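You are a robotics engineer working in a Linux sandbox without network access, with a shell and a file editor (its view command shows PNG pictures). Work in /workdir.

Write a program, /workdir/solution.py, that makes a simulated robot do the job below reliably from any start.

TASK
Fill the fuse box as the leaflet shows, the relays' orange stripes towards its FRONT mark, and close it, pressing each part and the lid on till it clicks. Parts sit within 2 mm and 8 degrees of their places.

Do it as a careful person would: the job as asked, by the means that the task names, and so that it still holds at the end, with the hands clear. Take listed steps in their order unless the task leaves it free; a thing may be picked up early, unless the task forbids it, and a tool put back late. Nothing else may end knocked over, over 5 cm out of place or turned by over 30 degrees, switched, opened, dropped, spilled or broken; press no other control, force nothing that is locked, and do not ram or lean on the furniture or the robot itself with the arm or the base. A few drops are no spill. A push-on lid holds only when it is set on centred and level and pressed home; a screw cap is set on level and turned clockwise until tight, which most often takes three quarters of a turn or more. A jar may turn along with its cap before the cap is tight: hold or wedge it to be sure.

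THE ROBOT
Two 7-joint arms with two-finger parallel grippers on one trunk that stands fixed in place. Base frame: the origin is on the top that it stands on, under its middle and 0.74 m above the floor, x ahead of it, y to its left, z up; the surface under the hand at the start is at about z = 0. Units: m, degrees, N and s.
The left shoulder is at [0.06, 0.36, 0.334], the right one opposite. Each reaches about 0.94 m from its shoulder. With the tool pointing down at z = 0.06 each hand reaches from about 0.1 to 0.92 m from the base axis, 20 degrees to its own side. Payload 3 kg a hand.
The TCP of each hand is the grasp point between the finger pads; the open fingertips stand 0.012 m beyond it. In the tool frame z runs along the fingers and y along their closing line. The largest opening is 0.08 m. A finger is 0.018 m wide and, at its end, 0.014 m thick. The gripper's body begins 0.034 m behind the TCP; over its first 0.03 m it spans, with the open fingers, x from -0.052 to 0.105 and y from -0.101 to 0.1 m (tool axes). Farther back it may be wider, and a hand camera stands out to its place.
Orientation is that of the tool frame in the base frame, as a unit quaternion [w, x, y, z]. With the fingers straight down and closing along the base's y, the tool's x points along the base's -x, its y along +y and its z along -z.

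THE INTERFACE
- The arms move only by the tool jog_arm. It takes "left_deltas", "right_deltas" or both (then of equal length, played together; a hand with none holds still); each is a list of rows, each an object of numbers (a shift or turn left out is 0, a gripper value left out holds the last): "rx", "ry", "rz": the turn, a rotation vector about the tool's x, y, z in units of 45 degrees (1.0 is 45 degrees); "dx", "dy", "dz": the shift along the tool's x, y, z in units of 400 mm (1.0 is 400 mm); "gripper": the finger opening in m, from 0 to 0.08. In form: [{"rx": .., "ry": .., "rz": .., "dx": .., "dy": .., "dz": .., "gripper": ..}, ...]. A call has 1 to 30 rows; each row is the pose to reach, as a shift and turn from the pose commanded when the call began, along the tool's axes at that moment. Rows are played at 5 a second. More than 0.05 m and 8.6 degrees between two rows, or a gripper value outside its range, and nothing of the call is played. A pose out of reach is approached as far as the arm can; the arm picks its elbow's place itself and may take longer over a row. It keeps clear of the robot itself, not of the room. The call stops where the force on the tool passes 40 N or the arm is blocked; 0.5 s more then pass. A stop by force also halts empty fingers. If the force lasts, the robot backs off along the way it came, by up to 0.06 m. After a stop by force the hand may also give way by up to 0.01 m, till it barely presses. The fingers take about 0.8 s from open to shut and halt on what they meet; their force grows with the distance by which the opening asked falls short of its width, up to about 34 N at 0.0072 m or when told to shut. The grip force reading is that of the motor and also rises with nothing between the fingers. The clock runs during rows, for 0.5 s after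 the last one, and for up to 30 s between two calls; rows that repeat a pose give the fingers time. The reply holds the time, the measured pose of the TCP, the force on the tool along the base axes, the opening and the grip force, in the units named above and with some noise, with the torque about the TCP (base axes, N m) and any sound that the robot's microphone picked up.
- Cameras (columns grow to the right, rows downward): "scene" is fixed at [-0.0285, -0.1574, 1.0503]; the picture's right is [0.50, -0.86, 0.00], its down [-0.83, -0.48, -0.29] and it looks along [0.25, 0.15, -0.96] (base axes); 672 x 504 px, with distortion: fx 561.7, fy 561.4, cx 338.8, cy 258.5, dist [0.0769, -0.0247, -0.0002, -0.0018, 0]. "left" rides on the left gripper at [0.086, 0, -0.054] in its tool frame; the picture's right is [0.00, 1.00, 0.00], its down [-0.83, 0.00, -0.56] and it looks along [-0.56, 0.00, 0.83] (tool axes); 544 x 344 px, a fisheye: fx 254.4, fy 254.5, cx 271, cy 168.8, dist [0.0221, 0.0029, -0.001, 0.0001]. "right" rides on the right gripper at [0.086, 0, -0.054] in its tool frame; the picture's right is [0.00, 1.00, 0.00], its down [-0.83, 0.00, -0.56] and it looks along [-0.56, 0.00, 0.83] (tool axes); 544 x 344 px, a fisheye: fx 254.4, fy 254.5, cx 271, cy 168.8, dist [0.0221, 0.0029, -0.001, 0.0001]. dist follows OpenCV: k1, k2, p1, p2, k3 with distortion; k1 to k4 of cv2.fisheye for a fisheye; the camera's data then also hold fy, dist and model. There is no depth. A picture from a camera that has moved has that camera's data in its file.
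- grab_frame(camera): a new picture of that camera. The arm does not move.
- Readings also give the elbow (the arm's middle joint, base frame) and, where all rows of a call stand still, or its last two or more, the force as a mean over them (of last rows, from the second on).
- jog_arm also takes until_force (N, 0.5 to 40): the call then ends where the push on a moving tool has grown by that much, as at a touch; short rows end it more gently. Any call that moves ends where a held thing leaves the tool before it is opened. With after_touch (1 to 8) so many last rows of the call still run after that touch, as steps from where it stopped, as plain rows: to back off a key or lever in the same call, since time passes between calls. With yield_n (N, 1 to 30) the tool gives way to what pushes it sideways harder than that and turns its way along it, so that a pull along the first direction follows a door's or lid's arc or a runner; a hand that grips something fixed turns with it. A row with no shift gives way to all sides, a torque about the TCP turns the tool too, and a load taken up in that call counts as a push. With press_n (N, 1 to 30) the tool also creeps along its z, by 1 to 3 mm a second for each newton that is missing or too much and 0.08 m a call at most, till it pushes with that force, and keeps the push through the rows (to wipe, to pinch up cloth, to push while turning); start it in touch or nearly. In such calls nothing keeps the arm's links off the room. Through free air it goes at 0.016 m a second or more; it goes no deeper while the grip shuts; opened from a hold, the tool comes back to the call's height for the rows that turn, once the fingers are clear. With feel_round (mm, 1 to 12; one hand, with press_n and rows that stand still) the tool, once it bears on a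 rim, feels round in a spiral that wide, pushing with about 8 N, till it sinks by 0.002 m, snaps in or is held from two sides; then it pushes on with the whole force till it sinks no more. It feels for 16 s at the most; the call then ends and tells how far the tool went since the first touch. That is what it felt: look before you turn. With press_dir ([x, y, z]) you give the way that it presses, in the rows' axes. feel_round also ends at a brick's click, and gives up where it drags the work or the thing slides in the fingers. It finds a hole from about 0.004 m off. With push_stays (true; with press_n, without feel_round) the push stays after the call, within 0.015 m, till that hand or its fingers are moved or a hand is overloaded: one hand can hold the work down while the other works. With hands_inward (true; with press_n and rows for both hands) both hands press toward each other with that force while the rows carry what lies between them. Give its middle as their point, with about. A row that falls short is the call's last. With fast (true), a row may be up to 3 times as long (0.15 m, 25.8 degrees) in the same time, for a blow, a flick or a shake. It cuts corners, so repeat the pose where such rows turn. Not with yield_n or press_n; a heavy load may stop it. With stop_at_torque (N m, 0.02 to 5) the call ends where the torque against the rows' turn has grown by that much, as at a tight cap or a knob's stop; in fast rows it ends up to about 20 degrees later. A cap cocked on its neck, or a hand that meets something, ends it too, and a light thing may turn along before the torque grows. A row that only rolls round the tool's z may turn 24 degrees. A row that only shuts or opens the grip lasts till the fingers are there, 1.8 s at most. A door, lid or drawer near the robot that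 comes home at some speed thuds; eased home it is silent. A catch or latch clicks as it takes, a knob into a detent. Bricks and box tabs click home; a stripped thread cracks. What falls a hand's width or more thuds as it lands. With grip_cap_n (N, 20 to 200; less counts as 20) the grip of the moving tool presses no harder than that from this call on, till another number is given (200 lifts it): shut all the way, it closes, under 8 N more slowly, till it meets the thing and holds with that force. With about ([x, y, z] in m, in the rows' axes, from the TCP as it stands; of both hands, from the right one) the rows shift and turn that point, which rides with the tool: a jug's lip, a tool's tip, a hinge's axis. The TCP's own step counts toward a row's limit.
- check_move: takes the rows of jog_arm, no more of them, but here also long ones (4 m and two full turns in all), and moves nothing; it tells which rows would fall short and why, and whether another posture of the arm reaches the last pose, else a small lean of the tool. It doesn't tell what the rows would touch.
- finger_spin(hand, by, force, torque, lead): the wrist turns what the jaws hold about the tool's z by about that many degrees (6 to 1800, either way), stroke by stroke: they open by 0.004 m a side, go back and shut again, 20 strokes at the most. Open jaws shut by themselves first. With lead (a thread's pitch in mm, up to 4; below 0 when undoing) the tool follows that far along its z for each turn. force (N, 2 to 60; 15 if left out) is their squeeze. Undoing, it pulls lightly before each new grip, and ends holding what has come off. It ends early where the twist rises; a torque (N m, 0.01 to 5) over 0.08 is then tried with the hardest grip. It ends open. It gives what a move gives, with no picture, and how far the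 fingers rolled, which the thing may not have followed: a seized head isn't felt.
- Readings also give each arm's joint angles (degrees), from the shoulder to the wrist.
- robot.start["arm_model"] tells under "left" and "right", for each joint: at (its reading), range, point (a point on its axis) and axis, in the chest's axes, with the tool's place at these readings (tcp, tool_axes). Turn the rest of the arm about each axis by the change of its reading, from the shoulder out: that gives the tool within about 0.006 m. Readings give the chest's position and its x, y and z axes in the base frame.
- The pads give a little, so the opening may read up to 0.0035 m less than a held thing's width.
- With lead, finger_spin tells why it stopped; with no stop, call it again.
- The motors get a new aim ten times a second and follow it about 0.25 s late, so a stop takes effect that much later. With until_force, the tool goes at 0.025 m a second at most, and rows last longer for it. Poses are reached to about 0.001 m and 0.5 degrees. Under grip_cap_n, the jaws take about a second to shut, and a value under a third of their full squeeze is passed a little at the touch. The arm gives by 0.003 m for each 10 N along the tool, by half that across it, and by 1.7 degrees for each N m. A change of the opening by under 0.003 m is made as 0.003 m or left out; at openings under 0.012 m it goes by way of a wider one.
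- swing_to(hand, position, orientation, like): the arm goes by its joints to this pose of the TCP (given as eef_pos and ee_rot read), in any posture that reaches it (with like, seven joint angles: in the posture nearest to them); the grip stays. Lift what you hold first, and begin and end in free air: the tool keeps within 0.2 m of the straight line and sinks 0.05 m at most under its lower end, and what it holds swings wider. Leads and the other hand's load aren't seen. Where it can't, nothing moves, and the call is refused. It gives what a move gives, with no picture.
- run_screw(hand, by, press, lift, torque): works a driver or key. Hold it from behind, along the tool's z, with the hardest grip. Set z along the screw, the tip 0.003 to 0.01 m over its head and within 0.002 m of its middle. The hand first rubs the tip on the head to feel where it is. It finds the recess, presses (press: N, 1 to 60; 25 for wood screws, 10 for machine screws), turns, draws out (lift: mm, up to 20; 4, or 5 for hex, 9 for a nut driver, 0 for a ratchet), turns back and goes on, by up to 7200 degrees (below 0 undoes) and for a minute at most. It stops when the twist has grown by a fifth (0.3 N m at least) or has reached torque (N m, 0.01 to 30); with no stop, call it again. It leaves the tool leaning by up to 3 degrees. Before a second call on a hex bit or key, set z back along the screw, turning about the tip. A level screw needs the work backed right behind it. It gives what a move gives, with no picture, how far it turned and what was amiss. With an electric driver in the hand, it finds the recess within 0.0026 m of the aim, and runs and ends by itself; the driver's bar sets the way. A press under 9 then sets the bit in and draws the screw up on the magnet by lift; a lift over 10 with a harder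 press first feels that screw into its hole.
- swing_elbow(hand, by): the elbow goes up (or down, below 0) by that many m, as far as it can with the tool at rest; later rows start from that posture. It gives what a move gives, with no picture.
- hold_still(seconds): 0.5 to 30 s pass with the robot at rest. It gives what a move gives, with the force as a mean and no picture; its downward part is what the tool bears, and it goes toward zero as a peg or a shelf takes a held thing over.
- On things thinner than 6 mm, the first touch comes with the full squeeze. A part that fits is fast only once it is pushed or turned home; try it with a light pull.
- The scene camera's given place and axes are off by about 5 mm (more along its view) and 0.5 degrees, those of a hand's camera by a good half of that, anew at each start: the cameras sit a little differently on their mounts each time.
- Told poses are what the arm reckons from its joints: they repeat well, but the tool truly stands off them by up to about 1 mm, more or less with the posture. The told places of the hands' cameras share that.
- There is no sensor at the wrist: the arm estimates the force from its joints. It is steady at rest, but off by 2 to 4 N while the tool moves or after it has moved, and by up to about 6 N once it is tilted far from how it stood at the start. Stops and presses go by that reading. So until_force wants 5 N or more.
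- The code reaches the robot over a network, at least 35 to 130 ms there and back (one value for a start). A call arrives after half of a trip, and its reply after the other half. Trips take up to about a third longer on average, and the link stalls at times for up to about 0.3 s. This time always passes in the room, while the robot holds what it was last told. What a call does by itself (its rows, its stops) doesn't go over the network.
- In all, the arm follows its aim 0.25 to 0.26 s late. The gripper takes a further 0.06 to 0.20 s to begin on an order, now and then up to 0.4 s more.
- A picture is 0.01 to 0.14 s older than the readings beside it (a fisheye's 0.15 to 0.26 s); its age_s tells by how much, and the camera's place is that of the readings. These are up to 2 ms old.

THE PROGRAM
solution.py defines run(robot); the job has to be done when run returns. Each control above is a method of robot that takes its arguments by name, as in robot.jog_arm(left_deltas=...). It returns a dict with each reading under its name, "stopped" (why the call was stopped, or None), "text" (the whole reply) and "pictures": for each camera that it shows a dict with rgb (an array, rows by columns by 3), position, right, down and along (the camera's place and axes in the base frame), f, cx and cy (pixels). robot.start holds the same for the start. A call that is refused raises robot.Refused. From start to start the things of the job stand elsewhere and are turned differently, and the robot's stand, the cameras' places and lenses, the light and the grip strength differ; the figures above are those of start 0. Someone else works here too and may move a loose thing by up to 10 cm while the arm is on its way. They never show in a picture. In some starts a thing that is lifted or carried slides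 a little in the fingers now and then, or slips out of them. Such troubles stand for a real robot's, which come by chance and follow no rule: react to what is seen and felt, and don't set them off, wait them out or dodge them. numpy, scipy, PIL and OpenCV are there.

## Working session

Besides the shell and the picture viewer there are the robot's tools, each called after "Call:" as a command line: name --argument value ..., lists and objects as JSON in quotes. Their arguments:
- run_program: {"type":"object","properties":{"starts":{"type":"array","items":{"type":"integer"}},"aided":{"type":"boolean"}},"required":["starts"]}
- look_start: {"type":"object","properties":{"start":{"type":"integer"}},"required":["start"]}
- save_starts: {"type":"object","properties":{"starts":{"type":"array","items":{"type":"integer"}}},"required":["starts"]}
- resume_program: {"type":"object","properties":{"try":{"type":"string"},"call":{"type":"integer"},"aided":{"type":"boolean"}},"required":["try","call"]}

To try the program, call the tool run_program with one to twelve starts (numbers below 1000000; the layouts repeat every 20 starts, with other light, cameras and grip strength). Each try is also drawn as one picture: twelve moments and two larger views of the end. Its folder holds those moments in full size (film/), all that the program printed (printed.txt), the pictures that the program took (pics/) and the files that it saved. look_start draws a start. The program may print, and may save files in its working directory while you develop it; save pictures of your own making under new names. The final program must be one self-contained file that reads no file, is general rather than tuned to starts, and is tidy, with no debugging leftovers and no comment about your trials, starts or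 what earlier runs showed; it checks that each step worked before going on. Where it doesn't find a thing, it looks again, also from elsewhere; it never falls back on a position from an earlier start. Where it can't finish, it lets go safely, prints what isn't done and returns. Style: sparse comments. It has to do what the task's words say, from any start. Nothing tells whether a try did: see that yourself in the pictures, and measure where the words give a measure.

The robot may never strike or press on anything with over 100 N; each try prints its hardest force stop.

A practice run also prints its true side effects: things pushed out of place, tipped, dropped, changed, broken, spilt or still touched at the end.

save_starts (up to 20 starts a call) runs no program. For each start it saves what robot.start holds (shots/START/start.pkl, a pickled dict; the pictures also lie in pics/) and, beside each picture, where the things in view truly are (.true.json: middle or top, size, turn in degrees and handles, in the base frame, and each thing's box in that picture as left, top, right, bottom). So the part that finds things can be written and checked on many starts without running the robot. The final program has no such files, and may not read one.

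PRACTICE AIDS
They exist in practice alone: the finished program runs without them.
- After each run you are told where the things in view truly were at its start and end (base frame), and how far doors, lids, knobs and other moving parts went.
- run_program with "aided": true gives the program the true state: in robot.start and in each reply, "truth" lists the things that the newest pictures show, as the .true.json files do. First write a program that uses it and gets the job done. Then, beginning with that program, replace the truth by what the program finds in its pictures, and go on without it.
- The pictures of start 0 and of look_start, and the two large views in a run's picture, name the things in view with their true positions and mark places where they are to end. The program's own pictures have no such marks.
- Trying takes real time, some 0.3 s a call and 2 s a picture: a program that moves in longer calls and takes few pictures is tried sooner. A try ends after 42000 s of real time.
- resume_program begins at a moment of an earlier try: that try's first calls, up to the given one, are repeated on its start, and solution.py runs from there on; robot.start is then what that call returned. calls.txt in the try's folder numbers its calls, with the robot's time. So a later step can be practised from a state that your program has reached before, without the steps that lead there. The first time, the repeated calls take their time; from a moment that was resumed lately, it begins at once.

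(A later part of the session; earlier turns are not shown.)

```bash
cd /workdir && cat src/d_arm.py src/e_job.py
```

```text
# ---------------------------------------------------------------- the arms

GIVE, SPRAWL = 0.33, 0.1  # mm per newton that a pressing hand yields upwards, and away from its shoulder


class Chain:
    """Kinematics of one arm, for many poses at once."""
    REST = np.radians([0, -10, 0, 135, 0, 55, 0])
    MARGIN = np.radians([[25, 20, 25, 20, 25, 45, 35], [25, 20, 25, 16, 25, 25, 35]])

    def __init__(self, start, side):
        model = start["arm_model"][side]
        chest = Pose(np.multiply(start["chest position"], 1000), np.transpose(start["chest axes"]))
        self.zero, self.limits = np.radians(model["at"]), np.radians(model["range"]).T
        self.limits[0, 3] = np.radians(30)  # straighter than this, the elbow gains no reach
        self.points = chest @ np.multiply(model["point"], 1000)
        self.axes = np.array(model["axis"]) @ chest.R.T
        self.tool = told_pose(start, side)

    def forward(self, q):
        R, t = np.tile(np.eye(3), (len(q), 1, 1)), np.zeros((len(q), 3))
        points, axes = [], []
        for point, axis, angle in zip(self.points, self.axes, (q - self.zero).T):
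            points.append(R @ point + t)
            axes.append(R @ axis)
            R = R @ Rotation.from_rotvec(angle[:, None] * axis).as_matrix()
            t = points[-1] - R @ point
        return R @ self.tool.p + t, R @ self.tool.R, np.stack(points, 1), np.stack(axes, 1)

    def crowding(self, q):
        low, high = self.limits[0] + self.MARGIN[0], self.limits[1] - self.MARGIN[1]
        return np.minimum(q - low, 0) / self.MARGIN[0] + np.maximum(q - high, 0) / self.MARGIN[1]

    def correction(self, q, p, R, wish):
        """How far the tool is from each pose, and the joint step nearest to the wished one that closes the gap."""
        at, facing, points, axes = self.forward(q)
        spin = Rotation.from_matrix(R @ facing.transpose(0, 2, 1)).as_rotvec()
        error = np.c_[p - at, 300 * spin]
        J = np.concatenate([np.cross(axes, at[:, None] - points), 300 * axes], 2)
        inverse = J @ np.linalg.inv(J.transpose(0, 2, 1) @ J + 100 * np.eye(6))
        return norm(error), wish + np.einsum("bij,bj->bi", inverse, error - np.einsum("bi,bij->bj", wish, J))

    def follow(self, q, poses):
        """The joint angles at each pose when the arm is jogged through them, moving its joints least."""
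        track = [q[None]]
        for pose, _ in product(poses, range(3)):
            track.append(track[-1] + self.correction(track[-1], pose.p, pose.R, np.zeros((1, 7)))[1])
        return np.concatenate(track[3::3])

    def elbows(self, q):
        return self.forward(q)[2][:, 3]

    def solve(self, poses):
        """Elbow-up joint angles for each pose and their strain, inf where out of reach."""
        p, R = np.array([g.p for g in poses]), np.array([g.R for g in poses])
        q = np.tile(self.REST, (len(poses), 1))
        wrist = p + WRIST * R[:, :, 2] - self.points[0]
        q[:, 0] = np.arctan2(wrist[:, 1], wrist[:, 0]) * self.axes[0, 2]
        rest = self.forward(q)[1].transpose(0, 2, 1) @ R
        q[:, 6] = (np.arctan2(rest[:, 1, 0] - rest[:, 0, 1], rest[:, 0, 0] + rest[:, 1, 1])
                   * (self.axes[6] @ self.tool.R[:, 2]))
        roll = self.limits[:, 6].mean()
        for count in range(45):
            ease = (-0.25 * self.crowding(q) - q * (0, 0, 0.3, 0, 0.06, 0, 0)) * (count < 38)
            error, step = self.correction(q, p, R, ease)
            q += step / np.maximum(np.abs(step).max(1, keepdims=True) / 0.35, 1)
            q[:, :6] = np.clip(q[:, :6], *self.limits[:, :6])
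            q[:, 6] = (q[:, 6] - roll + np.pi) % (2 * np.pi) + roll - np.pi
        crowding = np.abs(self.crowding(q))
        strain = (crowding ** 2).sum(1) + 0.3 * q[:, 2] ** 2
        return q, np.where((error < 1) & (crowding.max(1) < 0.8), strain, np.inf)


def told_pose(reading, side):
    w, *xyz = reading[side + "_ee_rot"]
    return Pose(np.multiply(reading[side + "_eef_pos"], 1000), Rotation.from_quat([*xyz, w]).as_matrix())


def along(path, pace):
    """Poses a row apart on a chain of poses, easing into and out of a long way."""
    ends = np.cumsum([0] + [max(np.divide(a.gap(b), (pace, 7))) + 1e-6 for a, b in zip(path, path[1:])])
    count = int(ends[-1]) + 1
    shares = np.linspace(0, 1, count + 1)[1:]
    if count > 1 and (pace > 20 or path[0].gap(path[-1])[1] > 15):
        shares = np.r_[0.3 / count, np.linspace(0, 1, count + 2)[1:-1], 1 - 0.2 / count, 1]
    spots = np.interp(shares * ends[-1], ends, range(len(path))) * (1 - 1e-9)
    return [path[int(spot)].towards(path[int(spot) + 1], spot % 1) for spot in spots]


class Link:
    """The robot with its newest readings, and whether a click has been heard."""

    def __init__(self, robot):
        self.robot, self.reading, self.clicked = robot, robot.start, False

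    def call(self, name, **arguments):
        try:
            reply = getattr(self.robot, name)(**arguments)
        except self.robot.Refused as refusal:
            raise Refusal(f"{name} was refused: {refusal}") from None
        if "left_eef_pos" in reply:
            self.reading = reply
        heard = [line for line in reply["text"].splitlines() if line.startswith("heard")]
        self.clicked |= any("snap" in line or "click" in line for line in heard)
        if "left the tool" in (reply.get("stopped") or ""):
            raise Slipped("a part slipped out of the fingers")
        return reply


class Arm:
    """One arm. Its poses are in the common frame: the told pose plus a calibrated bias."""

    def __init__(self, link, side):
        self.link, self.side = link, side
        self.chain = Chain(link.reading, side)
        self.bias, self.mount, self.gains = np.zeros(3), CAMERA, np.ones(3)
        self.aim = self.pose
        self.home = Pose((535, self.chain.points[0, 1], 430), DOWN)

    def read(self, name):
        return np.array(self.link.reading[f"{self.side}_{name}"])

    @property
    def pose(self):
        return told_pose(self.link.reading, self.side) + self.bias

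    @property
    def opening(self):
        return 1000 * float(self.read("gripper_width"))

    @property
    def joints(self):
        return np.radians(self.read("joint angles"))

    @property
    def force(self):
        return self.read("wrist_force")

    def shift_bias(self, shift):
        self.bias, self.aim = self.bias + shift, self.aim + shift

    def rows(self, poses, grip=None):
        rows, last = [], 0
        for pose, opening in zip(poses, np.broadcast_to(grip, len(poses))):
            step = self.aim.inv @ pose
            spin = turn_of(step.R)
            last = spin if norm(spin - last) < 180 else spin - 360 * spin / norm(spin)
            rows.append(dict(zip(("dx", "dy", "dz", "rx", "ry", "rz"), np.r_[step.p / 400, last / 45].tolist())))
            if opening is not None:
                rows[-1]["gripper"] = float(np.clip(opening, 0, 80)) / 1000
        return rows

    def play(self, poses, grip=None, **options):
        """Play one row for each pose; tells whether the call was stopped."""
        reply = self.link.call("jog_arm", **{self.side + "_deltas": self.rows(poses, grip)}, **options)
        off, skew = self.pose.gap(poses[-1])
        adrift = (off > 2.2 or skew > 1.2) and norm(self.force) < 5
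        self.aim = self.pose if reply["stopped"] or adrift else poses[-1]
        return bool(reply["stopped"])

    def move(self, goal, pace=35, grip=None, via=()):
        """Go through free air."""
        for path in (via, ()):
            poses = along([self.aim, *path, goal], pace) + [goal]
            for first in range(0, len(poses), 30):
                if self.play(poses[first:first + 30], grip):
                    raise Setback(f"the {self.side} hand was stopped on its way")
            off, skew = self.pose.gap(goal)
            if off < 2.2 and skew < 1.2:
                return
        if off > 4 or skew > 2:
            raise Setback(f"the {self.side} hand fell short")

    def reaches(self, poses):
        reply = self.link.call("check_move", **{self.side + "_deltas": self.rows(poses)})
        return "fall short" not in reply["text"]

    def raise_elbow(self, slack=55):
        """Bring the elbow back up if it has drifted sideways."""
        elbow, upright = self.chain.elbows(np.r_[[self.joints], self.chain.solve([self.aim])[0]])
        if norm(elbow - upright) > slack:
            self.link.call("swing_elbow", hand=self.side, by=0.3)

    def swing(self, goal):
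        """Go by the joints, into the elbow-up posture; tells whether a way was found."""
        *xyz, w = Rotation.from_matrix(goal.R).as_quat().tolist()
        try:
            reply = self.link.call("swing_to", hand=self.side, position=((goal.p - self.bias) / 1000).tolist(),
                                   orientation=[w, *xyz], like=np.degrees(self.chain.solve([goal])[0][0]).tolist())
        except Refusal:
            return False
        self.aim = self.pose
        if reply["stopped"]:
            raise Setback(f"the {self.side} hand was stopped on its way")
        return True

    def grip(self, opening):
        self.play([self.aim] * 2, opening)

    def touch(self, goal, force=5):
        """Creep towards a pose; tells whether something was met."""
        return self.play(along([self.aim, goal], max(1.5, self.aim.gap(goal)[0] / 25)), until_force=force)

    def over(self, pose):
        return (self.pose.p - pose.p)[2]

    def braced(self, pose, force):
        """What to aim at in the plane so that the hand stays over the pose while it pushes."""
        outwards = (self.aim.p - self.chain.points[0]) * (1, 1, 0)
        return pose + -SPRAWL * max(force - 4, 0) * outwards / norm(outwards) + (self.aim.p - pose.p) * Z

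    def push(self, pose, force):
        """Push down on a spot; harder than a press can, by aiming as deep as the arm gives under that force."""
        if force <= 30:
            return self.press([pose] * 6, force)
        goal = self.braced(pose, force) + (self.pose.p - self.aim.p - GIVE * force) * Z
        self.play(along([self.aim, goal], 1) + [goal] * 2)

    def press(self, poses, force):
        """Push straight down with a force, or pull with a negative one, while following the poses in the plane."""
        poses = [self.braced(pose, force) for pose in poses]
        self.link.call("jog_arm", **{self.side + "_deltas": self.rows(poses)},
                       press_n=abs(force), press_dir=(-np.sign(force) * Z @ self.aim.R).tolist())
        self.aim = poses[-1] + (self.pose.p - poses[-1].p - GIVE * force) * Z

    def rest_on(self, spot):
        """Sink over a spot until something bears a light push; gives the height there."""
        for _ in range(3):
            self.press([spot] * int(np.clip(self.over(spot) / 2.5 + 4, 4, 20)), 7.5)
            if self.force[2] > 5:
                break
        return self.over(spot)

    def wiggle(self, spot, force, radius):
        """Press while going round in a small circle."""
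        self.press([spot + radius * turn(Z, angle) @ X for angle in range(0, 540, 45)] + [spot] * 3, force)

    def look(self):
        time.sleep(0.4)  # the picture lags behind the readings
        picture = self.link.call("grab_frame", camera=self.side)["pictures"][self.side]
        axes = Rotation.from_matrix(np.transpose([picture[k] for k in ("right", "down", "along")]))
        return View(picture, Pose(self.pose.p, axes.as_matrix() @ CAMERA.R.T), self.mount, self.opening, self.gains)


# ---------------------------------------------------------------- moving about

CRUISE = 76
ROBOT = [Solid.standing(45, 0, 100, 100, 0, 900)] + [
    solid for y in (-360, 360)
    for solid in (Post.standing(60, y, 202, 202, 0, 420), Solid.standing(55, y, 160, 240, 220, 420))]


@cache
def hand_points(opening):
    return np.concatenate([s.skin(3) for s in fingers(opening)] + [s.skin(14) for s in PALM])


def standing_off(tool):
    """The pose from which the hand comes down to a grasp."""
    return tool @ Pose(-Z * max(45, CRUISE - 4 + TIP - tool.p[2]))


class Bench:
    """Both arms at the kit: calibration, and travel that keeps clear of what stands there."""

    def __init__(self, robot):
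        self.link = Link(robot)
        self.arms = [Arm(self.link, side) for side in ("right", "left")]
        self.kit = self.box = None
        self.room, self.parts, self.lettering = [], [], Lettering()

    def other(self, arm):
        return self.arms[arm is self.arms[0]]

    def where(self, part):
        return self.box @ part.place if part.home else self.kit @ part.pose

    def obstacles(self, but=None, gone=()):
        if not self.kit:
            return ROBOT
        solids = [s.placed(self.kit) for s in [BOARD] + FITTINGS]
        solids += [s.placed(self.box) for s in BOX] + self.room + ROBOT
        parts = [part for part in self.parts if part.pose and part not in (but, *gone)]
        return sum([part.solids(self.where(part)) for part in parts], solids)

    def off_walls(self, points, radius=85):
        return np.all([wall.distance(points) > radius for wall in self.room], 0)

    def ease(self, arm, poses):
        """Joint angles and strain for each pose; the strain is inf where the arm can't take it."""
        q, strain = arm.chain.solve(poses)
        p, R, joints, _ = arm.chain.forward(q)
        shoulder = arm.chain.points[0]
        # An elbow that leans back may drift outwards.
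        drifted = shoulder + np.outer(np.sin(np.maximum(-q[:, 1], 0)), 225 * Y * np.sign(shoulder[1]))
        past_other = norm((joints[:, 5] - self.other(arm).chain.points[0])[:, :2]) > 192
        clear = (past_other & self.off_walls(joints[:, 2], 120) & self.off_walls(drifted, 120)
                 & self.off_walls(joints[:, 5]) & self.off_walls(p + WRIST * R[:, :, 2]))
        return q, np.where(clear, strain, np.inf)

    def toil(self, arm, poses):
        """The strain of working at each pose; more where the hand can't stand over it, or is near a shoulder."""
        over = [pose + max(110 - pose.p[2], 0) * Z for pose in poses]
        low, high = self.ease(arm, poses + over)[1].reshape(2, -1)
        palm = np.concatenate([solid.skin(35) for solid in PALM])
        points = np.array([standing_off(pose) @ palm for pose in poses])
        room = np.min([solid.distance(points).min(1) for solid in ROBOT], 0)
        return low + 2 * np.isinf(high) + np.where(room > 0, np.maximum(1 - room / 40, 0), np.inf)

    def upright(self, x, y, z, yaw):
        return self.kit @ Pose((x, y, z), turn(Z, yaw) @ DOWN)

    def travel(self, arm, goal, load=(), grip=None):
        """Go up, across and down, turning the way round that the joints allow."""
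        points = np.concatenate([hand_points(round(max(arm.opening, grip or 0)))] + [s.skin(4) for s in load])
        solids, shares = self.obstacles(), np.linspace(0, 1, 15)[:, None]

        def raised(pose, floor=CRUISE):
            return pose + max(0, floor - (pose @ points)[:, 2].min()) * Z

        def free_path(start, end):
            arc, R = arm.chain.forward(arm.joints + shares * (arm.chain.solve([end])[0] - arm.joints))[:2]
            line = start.p + shares * (end.p - start.p)
            # On a long straight way the hand passes near its shoulder, and the elbow leans far back.
            ways = (arc, line) if start.gap(end)[0] > 280 else (line, arc)
            bows = [line + bow * np.sin(np.pi * shares) * X for bow in (-70, 70)]
            margin = min(clearance(solids, pose @ points, 5) for pose in (start, end)) - 1
            for places, floor in product((*ways, *bows), (CRUISE - 10, CRUISE + 50)):
                path = [raised(Pose(*spot), floor) for spot in zip(places, R)][1:-1]
                if (all(clearance(solids, pose @ points) > margin for pose in path)
                        and np.isfinite(self.ease(arm, path)[1][2:-2]).all() and arm.reaches(path + [end])):
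                    return path

        if clearance(solids, goal @ hand_points(round(arm.opening if grip is None else grip))) < -1:
            raise Setback(f"no room for the {arm.side} hand")
        if raised(arm.aim).gap(arm.aim)[0] > 1:
            arm.move(raised(arm.aim))
        arm.raise_elbow()
        end = raised(goal)
        path = free_path(arm.aim, end)
        if not path and goal is arm.home:
            arm.move(raised(arm.aim, CRUISE + 60))
            if arm.swing(end):
                return arm.move(goal, grip=grip)
        if not path and (goal is arm.home or arm.aim.gap(arm.home)[0] < 10):
            raise Setback(f"no free way for the {arm.side} hand")
        if not path:
            self.travel(arm, arm.home, load)
            return self.travel(arm, goal, load, grip)
        # On the way home the elbow comes to lean back, and must not do so sideways.
        while goal is arm.home and arm.aim.gap(end)[0] > 280 and len(path) > 5:
            arm.move(path[4], via=path[:4])
            path = [] if arm.swing(end) else path[5:]
            arm.raise_elbow(slack=25)
        self.pass_along(arm, path + [end], grip)
        if end.gap(goal)[0] > 1:
            arm.move(goal, 22)

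    def pass_along(self, arm, path, grip):
        """Follow a path, halting to raise the elbow wherever it would drift near a wall."""
        elbows, upright = map(arm.chain.elbows, (arm.chain.follow(arm.joints, path), arm.chain.solve(path)[0]))
        astray = (norm(elbows - upright) > 25) & ~self.off_walls(elbows, 155)
        halt = astray.argmax() if astray.any() else len(path) - 1
        arm.move(path[halt], grip=grip, via=path[:halt])
        if astray.any():
            print("ASTRAY", halt, len(path), elbows[halt], elbows[-1])  #dbg
            arm.raise_elbow(slack=15)
            self.pass_along(arm, path[halt + 1:], grip) if path[halt + 1:] else arm.move(path[-1])

    def take_turn(self, arm):
        idle = self.other(arm)
        if idle.pose.gap(idle.home)[0] > 10:
            self.travel(idle, idle.home)

    def look_from(self, arm, pose, grip=80):
        self.take_turn(arm)
        self.travel(arm, pose, grip=grip)
        return arm.look()

    def strain(self, arm, poses, opening=80):
        """How awkward each pose is for this arm; inf where it is out of reach or blocked."""
        solids, points = self.obstacles(), hand_points(opening)
        return np.array([s if np.isfinite(s) and clearance(solids, pose @ points) > 6 else np.inf
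                         for s, pose in zip(self.ease(arm, poses)[1], poses)])

    def easiest(self, poses):
        """The first of the poses that an arm takes with ease, and that arm; None where there is none."""
        strain = np.array([self.strain(arm, poses) for arm in self.arms]).T
        return next(((self.arms[s.argmin()], pose) for s, pose in zip(strain, poses) if s.min() < 1), None)

    def register(self):
        """Find the box, then calibrate each hand's height and camera on it."""
        for arm in self.arms:
            arm.raise_elbow()
            arm.move(arm.home, via=[arm.aim + (400 - arm.aim.p[2]) * Z])
        scout = self.arms[0]
        for x, y in ((360, 0), (400, -140), (400, 140), (470, 0)):
            view = self.look_from(scout, Pose((x, y, 260), turn(Y, 25) @ DOWN))
            kit, count = fit_labels(view, find_box(view))
            if count >= 8:
                break
        else:
            raise Setback("the fuse box is not in sight")
        self.kit = self.box = levelled(kit)
        self.room = [s.placed(self.kit) for s in ROOM]
        for arm in self.arms:
            arm.home += (self.kit.p[0] + 315 - arm.home.p[0]) * X
        for arm in self.arms:
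            self.calibrate(arm, first=arm is scout)

    def calibrate(self, arm, first):
        away = -np.sign(arm.home.p[1])
        self.take_turn(arm)
        spots = [self.upright(0, y * away, BOX_TOP + TIP, yaw * away) for y in (21, 65) for yaw in (0, 45, 90)]
        spot = spots[np.argmin(self.strain(arm, [spot + 14 * Z for spot in spots], 0).round(1))]
        self.travel(arm, spot + 14 * Z, grip=0)
        if not arm.touch(spot + -10 * Z) or arm.pose.gap(spot)[0] > 9:
            raise Setback("the box's top is not where it was seen")
        arm.shift_bias((spot.p - arm.pose.p) * Z)
        views = []
        for yaw, z in ((0, 135), (45, 165), (90, 145), (165, 135), (-70, 150)):
            poses = [self.upright(x, y * away, z, yaw * away) for x in (0, 25) for y in (0, 40, -40)]
            strain = self.strain(arm, poses).round(1)
            if strain.min() < 1.5:
                views.append(self.look_from(arm, poses[strain.argmin()]))
        kit, arm.mount = fit_mount(views, self.kit, CAMERA)
        arm.gains *= white_balance(views, kit)
        if first:
            self.kit = self.box = kit
        for view in views:
            view.set_pose(view.tool, arm.mount)
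            self.lettering.learn(view, kit)
        arm.shift_bias(self.kit.p - kit.p)
```

```bash
cd /workdir && cat src/f_plan.py; ls runs/056_start555 runs/057_start555; cat runs/056_start555/printed.txt; cat runs/057_start555/printed.txt | cut -c1-400
```

```text
# ---------------------------------------------------------------- planning grasps

LEANS, AWKWARD = (0, 15, 30), 6.5
# Handing over: how deep the second hand takes the part, where it starts and looks from, and the x and z to meet at.
PASS_BITE, RUN_UP, GLANCE = 5.5, 130, (-55, 0, -50)
MEETINGS = ((360, 140), (370, 180), (400, 220), (450, 300))
PAD = grid((-9, 9), [0], (-8, TIP)).reshape(-1, 3)
DRAGS = [0 * X] + [far * turn(Z, angle) @ X for angle in range(0, 360, 15) for far in (10, 16, 24, 34, 50, 70)]
STAGES = grid(range(-50, 180, 25), range(-240, 240, 25), [0]).reshape(-1, 3)


class Grasp:
    """The tool's pose in a part's frame, the part's width between the pads, and what speaks against it."""

    def __init__(self, tool, width, cost=0):
        self.tool, self.width, self.cost = tool, width, cost
        self.axis = np.abs(tool.R[:, 1]).argmax()

    def opening(self, gap):
        return max(round(self.width + 2 * gap), 12)


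@cache
def top_grasps(kind, bite, lean=0):
    """Ways to take a part by its top, with the tool upright or leaning away from its camera."""
    tool = Pose((lean / 4.6 - 9, 0, bite + lean / 30), turn(Y, lean)) @ Pose((9, 0, -TIP))
    return [Grasp(Pose(R=turn(Z, yaw) @ DOWN) @ tool, width, 4 / np.sqrt(bite * min(length, 18)) + lean / 50)
            for yaws, (length, width) in (((0, 180), kind.size[:2]), ((90, -90), kind.size[1::-1]))
            for yaw in yaws if width < 40]


@cache
def side_grasps(kind, up):
    """Ways to take a part from above however it lies: a list for each attitude of the tool, firmest first."""
    up, found = np.array(up), []
    down, foot = -np.sign(up) * (np.abs(up) == np.abs(up).max()), (kind.corners @ up).min()
    for across, sign, tilt in product(np.eye(3), (1, -1), (0, 15, -15, 30, -30)):
        if abs(up @ across) > 0.3:
            continue
        size = np.where(across * Z, kind.height, kind.size)
        ticks = [[0] if along else np.arange(0.25 - half, half, 0.5) for along, half in zip(across, kind.body.half)]
        face = kind.body.pose @ grid(*ticks).reshape(-1, 3)
        ahead = turn(across, tilt) @ down
        R, alike = np.c_[np.cross(sign * across, ahead), sign * across, ahead], []
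        for offset, height in product(np.arange(-16, 16.1, 0.8), (0.8, 3.5, 7, 10, 13.5)):
            tool = Pose(offset * R[:, 0] - Z * size / 2, R)
            tool += down * ((tool @ PAD @ up).min() - foot - height)
            x, _, z = (tool.inv @ face).T
            area = np.sum((np.abs(x) < 8.5) & (z < TIP - 0.7) & (z > -8)) / 4
            cost = 4 / np.sqrt(np.clip(area, 1, 150)) + abs(tilt) / 150 + abs(offset) / 100
            if area >= max(14, len(face) / 32):
                alike.append(Grasp(tool, size @ across, cost + 0.4 * across[2] + 0.1 * (height < 2)))
        found.append(sorted(alike, key=lambda grasp: grasp.cost))
    return found


@cache
def giving_grasps(kind, up, taking):
    """Those of the side grasps that leave the top free for a second hand."""
    taker = taking.tool @ hand_points(taking.opening(3))

    def has_room(grasp):
        hand = fingers(grasp.width) + fingers(grasp.opening(3)) + PALM
        return clearance(hand, grasp.tool.inv @ taker) > 1

    low = [[grasp for grasp in alike if (grasp.tool @ PAD)[:, 2].max() < -PASS_BITE - 1.2]
           for alike in side_grasps(kind, up)]
    return [list(filter(has_room, alike)) for alike in low if any(map(has_room, alike[::5] + alike[-1:]))]


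def fingertips_on(point, R):
    """The tool's pose with its closed fingertips on a point: flat, or by their lower edge where it leans."""
    edge = -9 * np.sign(R[2, 0]) * (abs(R[2, 0]) > 0.1)
    return Pose(point - R @ (edge, 0, TIP), R)


def higher(solids, level):
    return [solid for solid in solids if solid.corners()[:, 2].max() > level + 0.5]


def stands(pose):
    return pose.R[2, 2] > 0.87


def turned_to(kind, pose, R):
    """The pose with its body's middle in the same place, but in another attitude."""
    return Pose(pose @ kind.body.pose.p - R @ kind.body.pose.p, R)


def up_in(pose):
    return tuple(pose.R[2].round(2) + 0)


@dataclass
class Plan:
    """An arm takes the part to its socket, to the other hand, or to a goal in the kit's frame."""
    action: str
    cost: float
    arm: Arm
    grasp: Grasp
    gap: float
    goal: Pose = None
    taking: Grasp = None
    meeting: Pose = None


def cheapest(plans, limit=np.inf):
    return min((plan for plan in plans if plan.cost < limit), key=lambda plan: plan.cost, default=None)


class Planner(Bench):
    """Chooses who takes a part and how: straight to its socket, by way of the other hand, or aside first."""

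    def finger_gap(self, pose, grasp, solids):
        """The widest gap beside the part with which the hand comes down freely; 0 where it can't."""
        tool = pose @ grasp.tool
        for gap, spare in ((4, 1.5), (2.5, 0), (1.5, 0)):
            points = hand_points(grasp.opening(gap + spare))
            if all(clearance(solids, (tool + rise * Z) @ points) > 0.6 for rise in (0, 6)):
                return gap
        return 0

    def free_grasps(self, part, pose, attitudes, solids):
        """For each attitude of the tool and each arm: the best free grasp, its gap and its cost."""
        pose = self.kit @ pose
        for alike in filter(None, attitudes):
            strain = [self.toil(arm, [pose @ alike[0].tool])[0] for arm in self.arms]
            free = ((grasp, gap) for grasp in alike if (gap := self.finger_gap(pose, grasp, solids)))
            if min(strain) < 3 and (best := min(islice(free, 5), key=lambda f: f[0].cost + 0.5 / f[1], default=None)):
                grasp, gap = best
                worn = sum(0.5 * (other is grasp) + 0.25 * (other.axis == grasp.axis) for other in part.failed)
                yield from ((arm, grasp, gap, s + 2 * grasp.cost + 1 / gap + worn)
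                            for arm, s in zip(self.arms, strain) if s < 3)

    def socket_option(self, part, arm, grasp):
        """The strain and the part's place for the easier way round in which it fits its socket."""
        goals, solids = [self.box @ place for place in part.places], self.obstacles(but=part)
        strain = self.toil(arm, [goal @ grasp.tool for goal in goals]) + (0, 0.3)[:len(goals)]
        strain += [0 if self.finger_gap(goal, grasp, solids) > 2 else np.inf for goal in goals]
        return strain.min(), part.places[strain.argmin()]

    def fitting_grasp(self, part, arm, tool):
        """Of the top grasps that close the same way as this tool, the best for the socket, with its strain."""
        grasps = [max(top_grasps(part.kind, part.kind.bite, lean), key=lambda grasp: grasp.tool.R[:, 1] @ tool.R[:, 1])
                  for lean in LEANS]
        strain = [self.socket_option(part, arm, grasp)[0] + 2 * grasp.cost for grasp in grasps]
        return min(strain), grasps[np.argmin(strain)]

    @cache
    def meeting(self, giver, giving, taking):
        """The strain and the part's pose at which both hands hold it most easily."""
        apart = (giving.tool.R - taking.tool.R)[:, 2] * np.sign(giver.home.p[1])
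        facing = Rotation.align_vectors([-Y], [apart])[0].as_matrix()
        poses = [Pose((x, 0, z), turn(Z, yaw) @ turn(X, lean) @ turn(Y, roll) @ facing)
                 for x, z in MEETINGS for roll in range(0, 360, 20)
                 for yaw, lean in ((0, 0), (20, 0), (-20, 0), (0, 20), (0, -20))]
        strain, dislike = 0, np.array([pose.p[2] / 140 for pose in poses])
        for (arm, grasp), back in product(((giver, giving), (self.other(giver), taking)), (0, RUN_UP)):
            q, more = self.ease(arm, [pose @ grasp.tool @ Pose(-back * Z) for pose in poses])
            strain += more * (0.2 if back else 1)
            # The elbow of an arm that leans back or is folded tight drifts sideways.
            dislike += 2 * np.maximum(-q[:, 1], 0) + 2 * np.maximum(q[:, 3] - np.radians(145), 0)
        stations = [(taking, GLANCE), *product((giving, taking), (0, -RUN_UP * Z))]
        swept = np.concatenate([grasp.tool @ (hand_points(20) + shift) for grasp, shift in stations])
        for index in np.argsort(strain + dislike):
            points = poses[index] @ swept
            if points[:, 2].min() > CRUISE and clearance(self.room + ROBOT, points) > 15:
                return strain[index], poses[index]
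        return np.inf, None

    def direct_plans(self, part, pose, solids, leans):
        attitudes = [[grasp] for lean in leans for grasp in top_grasps(part.kind, part.kind.bite, lean)]
        for arm, grasp, gap, cost in self.free_grasps(part, pose, attitudes if stands(pose) else [], solids):
            yield Plan("fit", cost + self.socket_option(part, arm, grasp)[0], arm, grasp, gap)

    def pass_plans(self, part, pose, solids):
        for taking in top_grasps(part.kind, PASS_BITE):
            onward = cache(lambda arm: self.fitting_grasp(part, self.other(arm), taking.tool)[0])
            attitudes = giving_grasps(part.kind, up_in(pose), taking)
            for arm, grasp, gap, cost in self.free_grasps(part, pose, attitudes, solids):
                if onward(arm) < 3.5:
                    strain, meeting = self.meeting(arm, grasp, taking)
                    yield Plan("pass", cost + strain + onward(arm), arm, grasp, gap, taking=taking, meeting=meeting)

    def plan_fitting(self, part, pose, solids):
        """The best way from this pose into the socket, or None."""
        return (cheapest(self.direct_plans(part, pose, solids, LEANS[:1]), 3)
                or cheapest(self.direct_plans(part, pose, solids, LEANS), 5)
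                or cheapest(self.pass_plans(part, pose, solids), 7.5))

    def free_poses(self, part, pose, solids):
        """Poses like this one, but on the freest spots of the board, each with a cost."""
        flat = laid_flat(part.kind, pose + -(pose @ part.kind.body.pose.p), [BOARD])
        standing = higher(solids, BOARD_TOP)
        room = [clearance(standing, self.kit @ (spot + [BOARD_TOP * Z]), 40) for spot in STAGES]
        return [(Pose(STAGES[i], turn(Z, yaw)) @ flat, (40 - room[i]) / 15)
                for i in np.argsort(room)[:-25:-1] for yaw in range(0, 360, 30)]

    def plan_aside(self, part, now, later):
        """A way to lift the part to a free spot from which it can be fitted later, or None."""
        kind, plans = part.kind, []
        goals = self.free_poses(part, part.pose, later)
        grasps = self.free_grasps(part, part.pose, side_grasps(kind, up_in(part.pose)), now)
        for arm, grasp, gap, cost in sorted(grasps, key=lambda g: g[3])[:3]:
            strain = self.toil(arm, [self.kit @ goal @ grasp.tool for goal, _ in goals])
            plans += [Plan("aside", cost + s + more, arm, grasp, gap, goal)
                      for (goal, more), s in zip(goals, strain) if s < 2]
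        up = up_in(goals[0][0])
        onward = top_grasps(kind, kind.bite) if stands(goals[0][0]) else [
            alike[0] for taking in top_grasps(kind, PASS_BITE) for alike in giving_grasps(kind, up, taking)]
        roomy = (plan for plan in sorted(plans, key=lambda plan: plan.cost)
                 if self.finger_gap(self.kit @ plan.goal, plan.grasp, later) > 2
                 and any(self.finger_gap(self.kit @ plan.goal, grasp, later) > 2 for grasp in onward))
        workable = (replace(plan, cost=plan.cost + following.cost) for plan in islice(roomy, 40)
                    if (following := self.plan_fitting(part, plan.goal, later)))
        return cheapest(islice(workable, 5))

    def drag_goals(self, part, solids, twist):
        """Poses, turned by the twist, to which the part slides freely and where it is easier to take; best first."""
        skin = np.concatenate([solid.skin(2) for solid in part.solids(Pose())])
        middle, start = part.pose @ part.kind.body.pose.p, self.kit @ part.pose
        turned = turned_to(part.kind, part.pose, turn(Z, twist) @ part.pose.R)
        poses = [self.kit @ (turned + shift) for shift in DRAGS] + [start]

        def room(pose):
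            return clearance(solids, pose @ skin, 17)

        def access(grasp):
            tools = [pose @ grasp.tool for pose in poses]
            toil = np.min([self.toil(arm, tools) for arm in self.arms], 0)
            return [clearance(solids, tool @ hand_points(grasp.opening(3)), 5) for tool in tools] - 4 * toil.clip(0, 3)

        grasps = [alike[0] for alike in side_grasps(part.kind, up_in(part.pose)) if alike]
        worth, ranked = list(map(room, poses)) + np.max([access(grasp) for grasp in grasps] or [0], 0), []
        for shift, pose, gain in zip(DRAGS, poses, worth - worth[-1]):
            if gain > 2 and floor_under(middle + 1.5 * shift, [BOARD]) == floor_under(middle, [BOARD]):
                way = norm(shift) + abs(twist) / 4
                leeway = min(room(start.towards(pose, share)) for share in np.arange(3, way, 2) / way)
                if leeway > min(room(start) - 0.1, 1):
                    ranked.append((gain + 4 * min(leeway, 2.5) - way / 6, turned + shift))
        return [goal for _, goal in sorted(ranked, key=lambda entry: -entry[0])]

    def plan_drag(self, part, solids, twists=(0,)):
        """A way to draw the part out of a tight spot under the closed fingertips, or None."""
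        pose = self.kit @ part.pose
        heights = (pose @ part.kind.corners)[:, 2]
        top, solids = np.r_[(pose @ part.kind.body.pose.p)[:2], heights.max()], higher(solids, heights.min() + 2)
        offsets = sorted(grid(*[range(-8, 9, 2)] * 2, [0]).reshape(-1, 3), key=norm)[:49]

        def ways(goal, margin):
            for lean, yaw in product((0, 20, -20), range(0, 360, 15)):
                tool = fingertips_on(top, self.kit.R @ turn(Z, yaw) @ DOWN @ turn(Y, lean))
                for offset in offsets:
                    grasp = Grasp(pose.inv @ (tool + offset), 0, abs(lean) / 25 + norm(offset) / 6)
                    path = [pose.towards(self.kit @ goal, share) @ grasp.tool for share in np.linspace(0, 1, 5)]
                    if all(clearance(solids, spot @ hand_points(0), 3) > margin for spot in path):
                        yield from (Plan("drag", grasp.cost + self.toil(arm, path).max(), arm, grasp, 0, goal)
                                    for arm in self.arms)
                        break

        plans = (cheapest(ways(goal, margin), 5) for twist in twists
                 for margin, goal in product((1.5, 0.7), self.drag_goals(part, solids, twist)[:6]))
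        return next(filter(None, plans), None)
runs/056_start555:
calls.txt
film
film.png
pics
printed.txt
solution.py

runs/057_start555:
calls.txt
film
film.png
pics
printed.txt
solution.py
Setback: the right hand was stopped on its way.
right_eef_pos: [0.4093, -0.0971, 0.1898]
right_ee_rot: [0.067, -0.499, 0.64, 0.581]
right_wrist_force: [2.2, 1.5, 0.8]
right_wrist_torque: [-0.13, 0.12, 0.17]
right_gripper_width: 0.0178
right_finger_force: 32.6
right_joint angles: [-60.1, 43.0, 73.8, 141.3, 33.9, 54.0, -85.5]
right_elbow: [0.2442, -0.522, 0.549]
right joints allow a turn about the tool's z of: [220.0, -170.0]
stops so far: 2, the hardest at 47 N
stopped in row 28 (right hand): the arm was blocked (forearm on something outside); the commanded pose is now the measured one
```

```bash
cd /workdir && cat runs/057_start555/calls.txt | tail -15 | cut -c1-600; wc -l runs/057_start555/calls.txt runs/056_start555/calls.txt; cat runs/057_start555/solution.py; cat dev/hook.py; cat dev/load.py; cat build.sh
```

```text
590 1044.9 s jog_arm
591 1045.9 s jog_arm
592 1046.8 s jog_arm
593 1047.3 s grab_frame
594 1049.9 s jog_arm
595 1051.3 s jog_arm
596 1051.7 s grab_frame
597 1054.0 s jog_arm
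598 1056.8 s jog_arm
599 1057.9 s jog_arm
600 1060.3 s jog_arm
601 1062.1 s jog_arm
602 1062.2 s check_move
603 1069.0 s jog_arm
604 1069.1 s grab_frame
  604 runs/057_start555/calls.txt
  811 runs/056_start555/calls.txt
 1415 total
def run(robot):
    print("\n".join(l for l in robot.start['text'].split("\n") if l.startswith(("right", "stop"))))
    robot.grab_frame(camera="scene")


import pickle, time, traceback, builtins
_LOGF = []
def print(*a, show=False, **k):
    if not _LOGF: _LOGF.append(open('log.txt', 'w'))
    builtins.print(*a, file=_LOGF[0], flush=True)
    if show or (str(a[0]).startswith(('Setback', 'Stopped')) and 'test' not in a[0]): builtins.print(*a)
np.set_printoptions(precision=2, suppress=True, linewidth=200)
LOG = dict(views=[], notes=[])
_call, _look = Link.call, Arm.look
TRUTH = {}
NCALL = [0]
def call(self, name, **kw):
    try:
        r = _call(self, name, **kw)
    except Setback as e:
        NCALL[0] += 1; print('  REFUSED', e); raise
    NCALL[0] += 1
    if name == 'grab_frame': TRUTH['last'] = r.get('truth')
    elif name == 'check_move':
        if 'short' in r['text']: print('  check', r['text'][:130])
    else:
        hs = [h for h in ('left', 'right') if h + '_deltas' in kw or kw.get('hand') == h]
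        for h in hs:
            P = told_pose(r, h)
            heard = [l for l in r['text'].split('\n') if l.startswith('heard')]
            print('  %d %.0fs %s %s%s p%s r%s F%s w%.1f J%s %s %s' % (NCALL[0], r['time_s'], h[0], name[:3], len(kw.get(h + '_deltas', ())), P.p.round(1), turn_of(P.R @ DOWN.T).round(1),
                  np.round(r[h + '_wrist_force']).astype(int), r[h + '_gripper_width'] * 1e3, np.round(r[h + '_joint angles']).astype(int), (r['stopped'] or '')[:110], heard or ''))
    return r
def look(self):
    v = _look(self)
    v.index = len(LOG['views'])
    LOG['views'].append(dict(side=self.side, tool=(v.tool.p, v.tool.R), bias=self.bias.copy(), mount=(self.mount.p, self.mount.R), gains=np.copy(self.gains), opening=v.opening, truth=TRUTH['last'], call=NCALL[0]))
    print('  %d view %d' % (NCALL[0], v.index))
    return v
Link.call, Arm.look = call, look
_register = Bench.register
def register(self):
    LOG['job'] = None
    _register(self)
    LOG['kit'] = (self.kit.p, self.kit.R)
    LOG['arms'] = {a.side: (a.bias, a.mount.p, a.mount.R) for a in self.arms}
    LOG['first'] = len(LOG['views'])
    print('kit', self.kit.p, turn_of(self.kit.R), [(a.gains, a.bias, a.mount.p, turn_of((CAMERA.inv @ a.mount).R)) for a in self.arms])
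Bench.register = register
def _pk(P): return P and (P.p, P.R)
def checkpoint(job, tag):
    LOG.setdefault('states', []).append(dict(tag=tag, call=NCALL[0], kit=_pk(job.kit), box=_pk(job.box), gains=[a.gains for a in job.arms], clicked=job.link.clicked, room=_pk(job.room[0].pose @ ROOM[0].pose.inv), start=START[0],
        parts=[(_pk(p.pose), p.home) for p in job.parts], arms=[(a.bias.copy(), _pk(a.mount), _pk(a.aim)) for a in job.arms],
        load=job.load and (job.arms.index(job.load[0]), job.parts.index(job.load[1]), _pk(job.load[2]))))
    LOG['looks'] = job.lettering.looks
    print('CHECK', len(LOG['states']) - 1, tag, 'call', NCALL[0])
    pickle.dump(LOG, open('log.pkl', 'wb'))
START = [None]
_init = Job.__init__
JOB = []
def init(self, robot):
    JOB.append(self)
    S = globals().get('STATE')
    if not S:
        START[0] = {k: v for k, v in robot.start.items() if k not in ('pictures', 'truth')}
        return _init(self, robot)
    class R: start = S['start']
    START[0] = S['start']; NCALL[0] = S['call']
    _init(self, R); self.link.robot = robot
    self.link.reading = robot.start if 'left_eef_pos' in robot.start else robot.hold_still(seconds=0.5)
    self.kit = Pose(*S['kit']); self.room = [s.placed(Pose(*S['room'])) for s in ROOM]
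    self.box = Pose(*S['box']); self.lettering.looks = S['looks'].astype(np.float32); self.link.clicked = S['clicked']
    for p, (P, h) in zip(self.parts, S['parts']): p.pose, p.home = P and Pose(*P), h
    for a, (b, m, aim) in zip(self.arms, S['arms']): a.bias, a.mount, a.aim = b, Pose(*m), Pose(*aim)
    for a, g in zip(self.arms, S.get('gains', (1, 1))): a.gains = g
    if S['load']: self.load = (self.arms[S['load'][0]], self.parts[S['load'][1]], Pose(*S['load'][2]))
    LOG['kit'] = S['kit']; LOG['first'] = 0
    for a in self.arms: a.home += (S['room'][0][0] + 315 - a.home.p[0]) * X
    self.register = lambda: None
    if S['tag'] != 'survey': self.survey = lambda: None
Job.__init__ = init
def _wrap(name):
    f = getattr(Job, name)
    def g(self, *a, **k):
        checkpoint(self, ' '.join([name] + [x.name for x in a if isinstance(x, Part)]))
        return f(self, *a, **k)
    setattr(Job, name, g)
for _n in ('survey', 'advance', 'hand_over', 'regrip', 'insert', 'search'): _wrap(_n)
_run = run
def run(robot):
    t = time.time(); c0 = time.process_time()
    try:
        _run(robot)
        j = JOB[0]
        if 'truth' in robot.start and j.lid.home:
            j.check_box(); T = TRUTH['last']; j.views_from([[j.upright(0, -70, 150, y) for y in (-90, -70, -110)]]); T = T + TRUTH['last']; bad = []; worst = np.zeros(3)
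            for p in j.parts:
                c = j.box @ p.place.p - p.kind.height / 2 * Z
                es = [e for e in T if e['name'] == p.name or (p.kind is LID and 'lid' in e['name'])]
                if not es: bad.append((p.name, 'unseen')); continue
                e = min(es, key=lambda e: norm(np.multiply(e['centre'], 1000) - c))
                d = np.multiply(e['centre'], 1000) - c
                yaw = (e['yaw'] + 90 + 180) % 360 - 180 if p.kind.keyed else (e['yaw'] + 180) % 180 - 90
                worst = np.maximum(worst, (np.abs(d).max(), e['tilt'], abs(yaw)))
                if np.abs(d[:2]).max() > 2.4 or abs(d[2]) > 1.1 or e['tilt'] > 3 or abs(yaw) > 4: bad.append((p.name, d.round(1), e['tilt'], yaw))
            print('VERDICT', bad or 'ok', worst, show=True)
            j.withdraw()
    except Exception:
        print(''.join(l for l in traceback.format_exc().splitlines(True) if '~~' not in l and '^^' not in l)[-420:], show=True)
    finally:
        pickle.dump(LOG, open('log.pkl', 'wb')); print('real %.0f cpu %.0f views %d' % (time.time() - t, time.process_time() - c0, len(LOG['views'])), show=True)
import pickle, json, glob, os, re, sys, time
import numpy as np, cv2
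np.set_printoptions(precision=2, suppress=True, linewidth=200)
for _f in sorted(glob.glob('/workdir/src/*.py')): exec(compile(open(_f).read(), _f, 'exec'))
def load(run, final=True):
    d = '/workdir/runs/' + run
    L = pickle.load(open(d + '/log.pkl', 'rb'))
    fs = [f for f in sorted(glob.glob(d + '/pics/*.png'), key=lambda f: int(os.path.basename(f).split('_')[0])) if not os.path.basename(f).startswith('000') and 'scene' not in f]
    vs = []
    for f, e in zip(fs, L['views']):
        j = json.load(open(f[:-4] + '.json')); j['rgb'] = cv2.imread(f)[..., ::-1].copy()
        tool, mount = Pose(*e['tool']), Pose(*e['mount'])
        if final and 'arms' in L:
            b, mp, mR = L['arms'][e['side']]
            tool, mount = tool + (b - e['bias']), Pose(mp, mR)
        v = View(j, tool, mount, e['opening'], e.get('gains', 1)); v.side = e['side']; v.truth = e['truth']; v.file = f; v.index = len(vs); v.entry = e
        vs.append(v)
    if 'gains' not in L['views'][0] and L.get('first'):
        for side in ('left', 'right'):
            g = white_balance([v for v in vs[1:L['first']] if v.side == side], Pose(*L['kit']))
            for v in vs:
                if v.side == side: v.rgb = np.float32(v.rgb * g)
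    return L, vs
def tile(ims, cols):
    h = max(i.shape[0] for i in ims); w = max(i.shape[1] for i in ims)
    ims = [np.pad(i, ((0, h - i.shape[0] + 2), (0, w - i.shape[1] + 2), (0, 0))) for i in ims]
    ims += [ims[0] * 0] * (-len(ims) % cols)
    return np.vstack([np.hstack(ims[i:i + cols]) for i in range(0, len(ims), cols)])
def save(im, name='/workdir/v.png'): cv2.imwrite(name, np.clip(im, 0, 255).astype(np.uint8)[..., ::-1])
def crop(v, P, half=24, sc=5, solids=(), dots=()):
    """Perspective crop about a 3D point, half = mm."""
    d = P - v.pose.p; dist = norm(d); a = d / dist
    r = np.cross(v.pose.R[:, 1], a); r /= norm(r); dn = np.cross(a, r)
    n = int(2 * half * sc); g = (np.arange(n) - (n - 1) / 2) / sc
    pts = P + g[None, :, None] * r + g[:, None, None] * dn
    px = v.project(pts).astype(np.float32)
    im = cv2.remap(np.ascontiguousarray(v.rgb), px[..., 0], px[..., 1], cv2.INTER_CUBIC)
    def to(Q):
        q = Q - v.pose.p; q = q * (dist / (q @ a))[..., None]
        return np.stack([q @ r, q @ dn], -1) * sc + (n - 1) / 2
    for s in solids:
        e = s.pose.inv @ v.pose.p
        for ax in range(3):
            b, c = (ax + 1) % 3, (ax + 2) % 3
            for sb in (-1, 1):
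                for sc_ in (-1, 1):
                    if e[b] * sb > s.half[b] or e[c] * sc_ > s.half[c]:
                        u = np.zeros((2, 3)); u[:, b] = sb; u[:, c] = sc_; u[:, ax] = (-1, 1)
                        q = (to(s.pose @ (u * s.half)) * 16).round().astype(int)
                        cv2.line(im, tuple(q[0].tolist()), tuple(q[1].tolist()), (255, 0, 255), 1, cv2.LINE_AA, 4)
    for Q in dots: cv2.circle(im, tuple(to(Q).round().astype(int).tolist()), 3, (0, 255, 255), -1)
    return im
def closest(vs, P, n):
    return sorted([v for v in vs if v.sees(P[None]).all()], key=lambda v: norm(v.pose.p - P))[:n]
def job_at(run, index):
    L = pickle.load(open('/workdir/runs/%s/log.pkl' % run, 'rb')); S = L['states'][index]
    class R: start = S['start']; Refused = Exception
    j = Job(R); j.kit = Pose(*S['kit']); j.box = Pose(*S.get('box', S['kit'])); j.room = [s.placed(Pose(*S['room'])) for s in ROOM]
    for p, (P, h) in zip(j.parts, S['parts']): p.pose, p.home = P and Pose(*P), h
    for a, (b, m, aim) in zip(j.arms, S['arms']): a.bias, a.mount, a.aim = b, Pose(*m), Pose(*aim)
    for a in j.arms: a.home += (S['room'][0][0] + 315 - a.home.p[0]) * X
    if 'looks' in L: j.lettering.looks = L['looks']
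    if S['load']: j.load = (j.arms[S['load'][0]], j.parts[S['load'][1]], Pose(*S['load'][2]))
    return j
def inserts(run):
    L = open('/workdir/runs/%s/log.txt' % run).read().split('\n')
    return [int([l for l in L[:i] if ' view ' in l][-1].split()[-1]) for i, l in enumerate(L) if l.startswith('insert')]
#!/bin/bash
# build.sh [extra dev files...] : sources + extras + logging hook ; build.sh final : sources only
cd /workdir
if [ "$1" = final ]; then cat src/*.py | grep -v '#dbg$' > solution.py; else cat src/*.py "$@" dev/hook.py > solution.py; fi
python -c "import ast;ast.parse(open('solution.py').read())"
```

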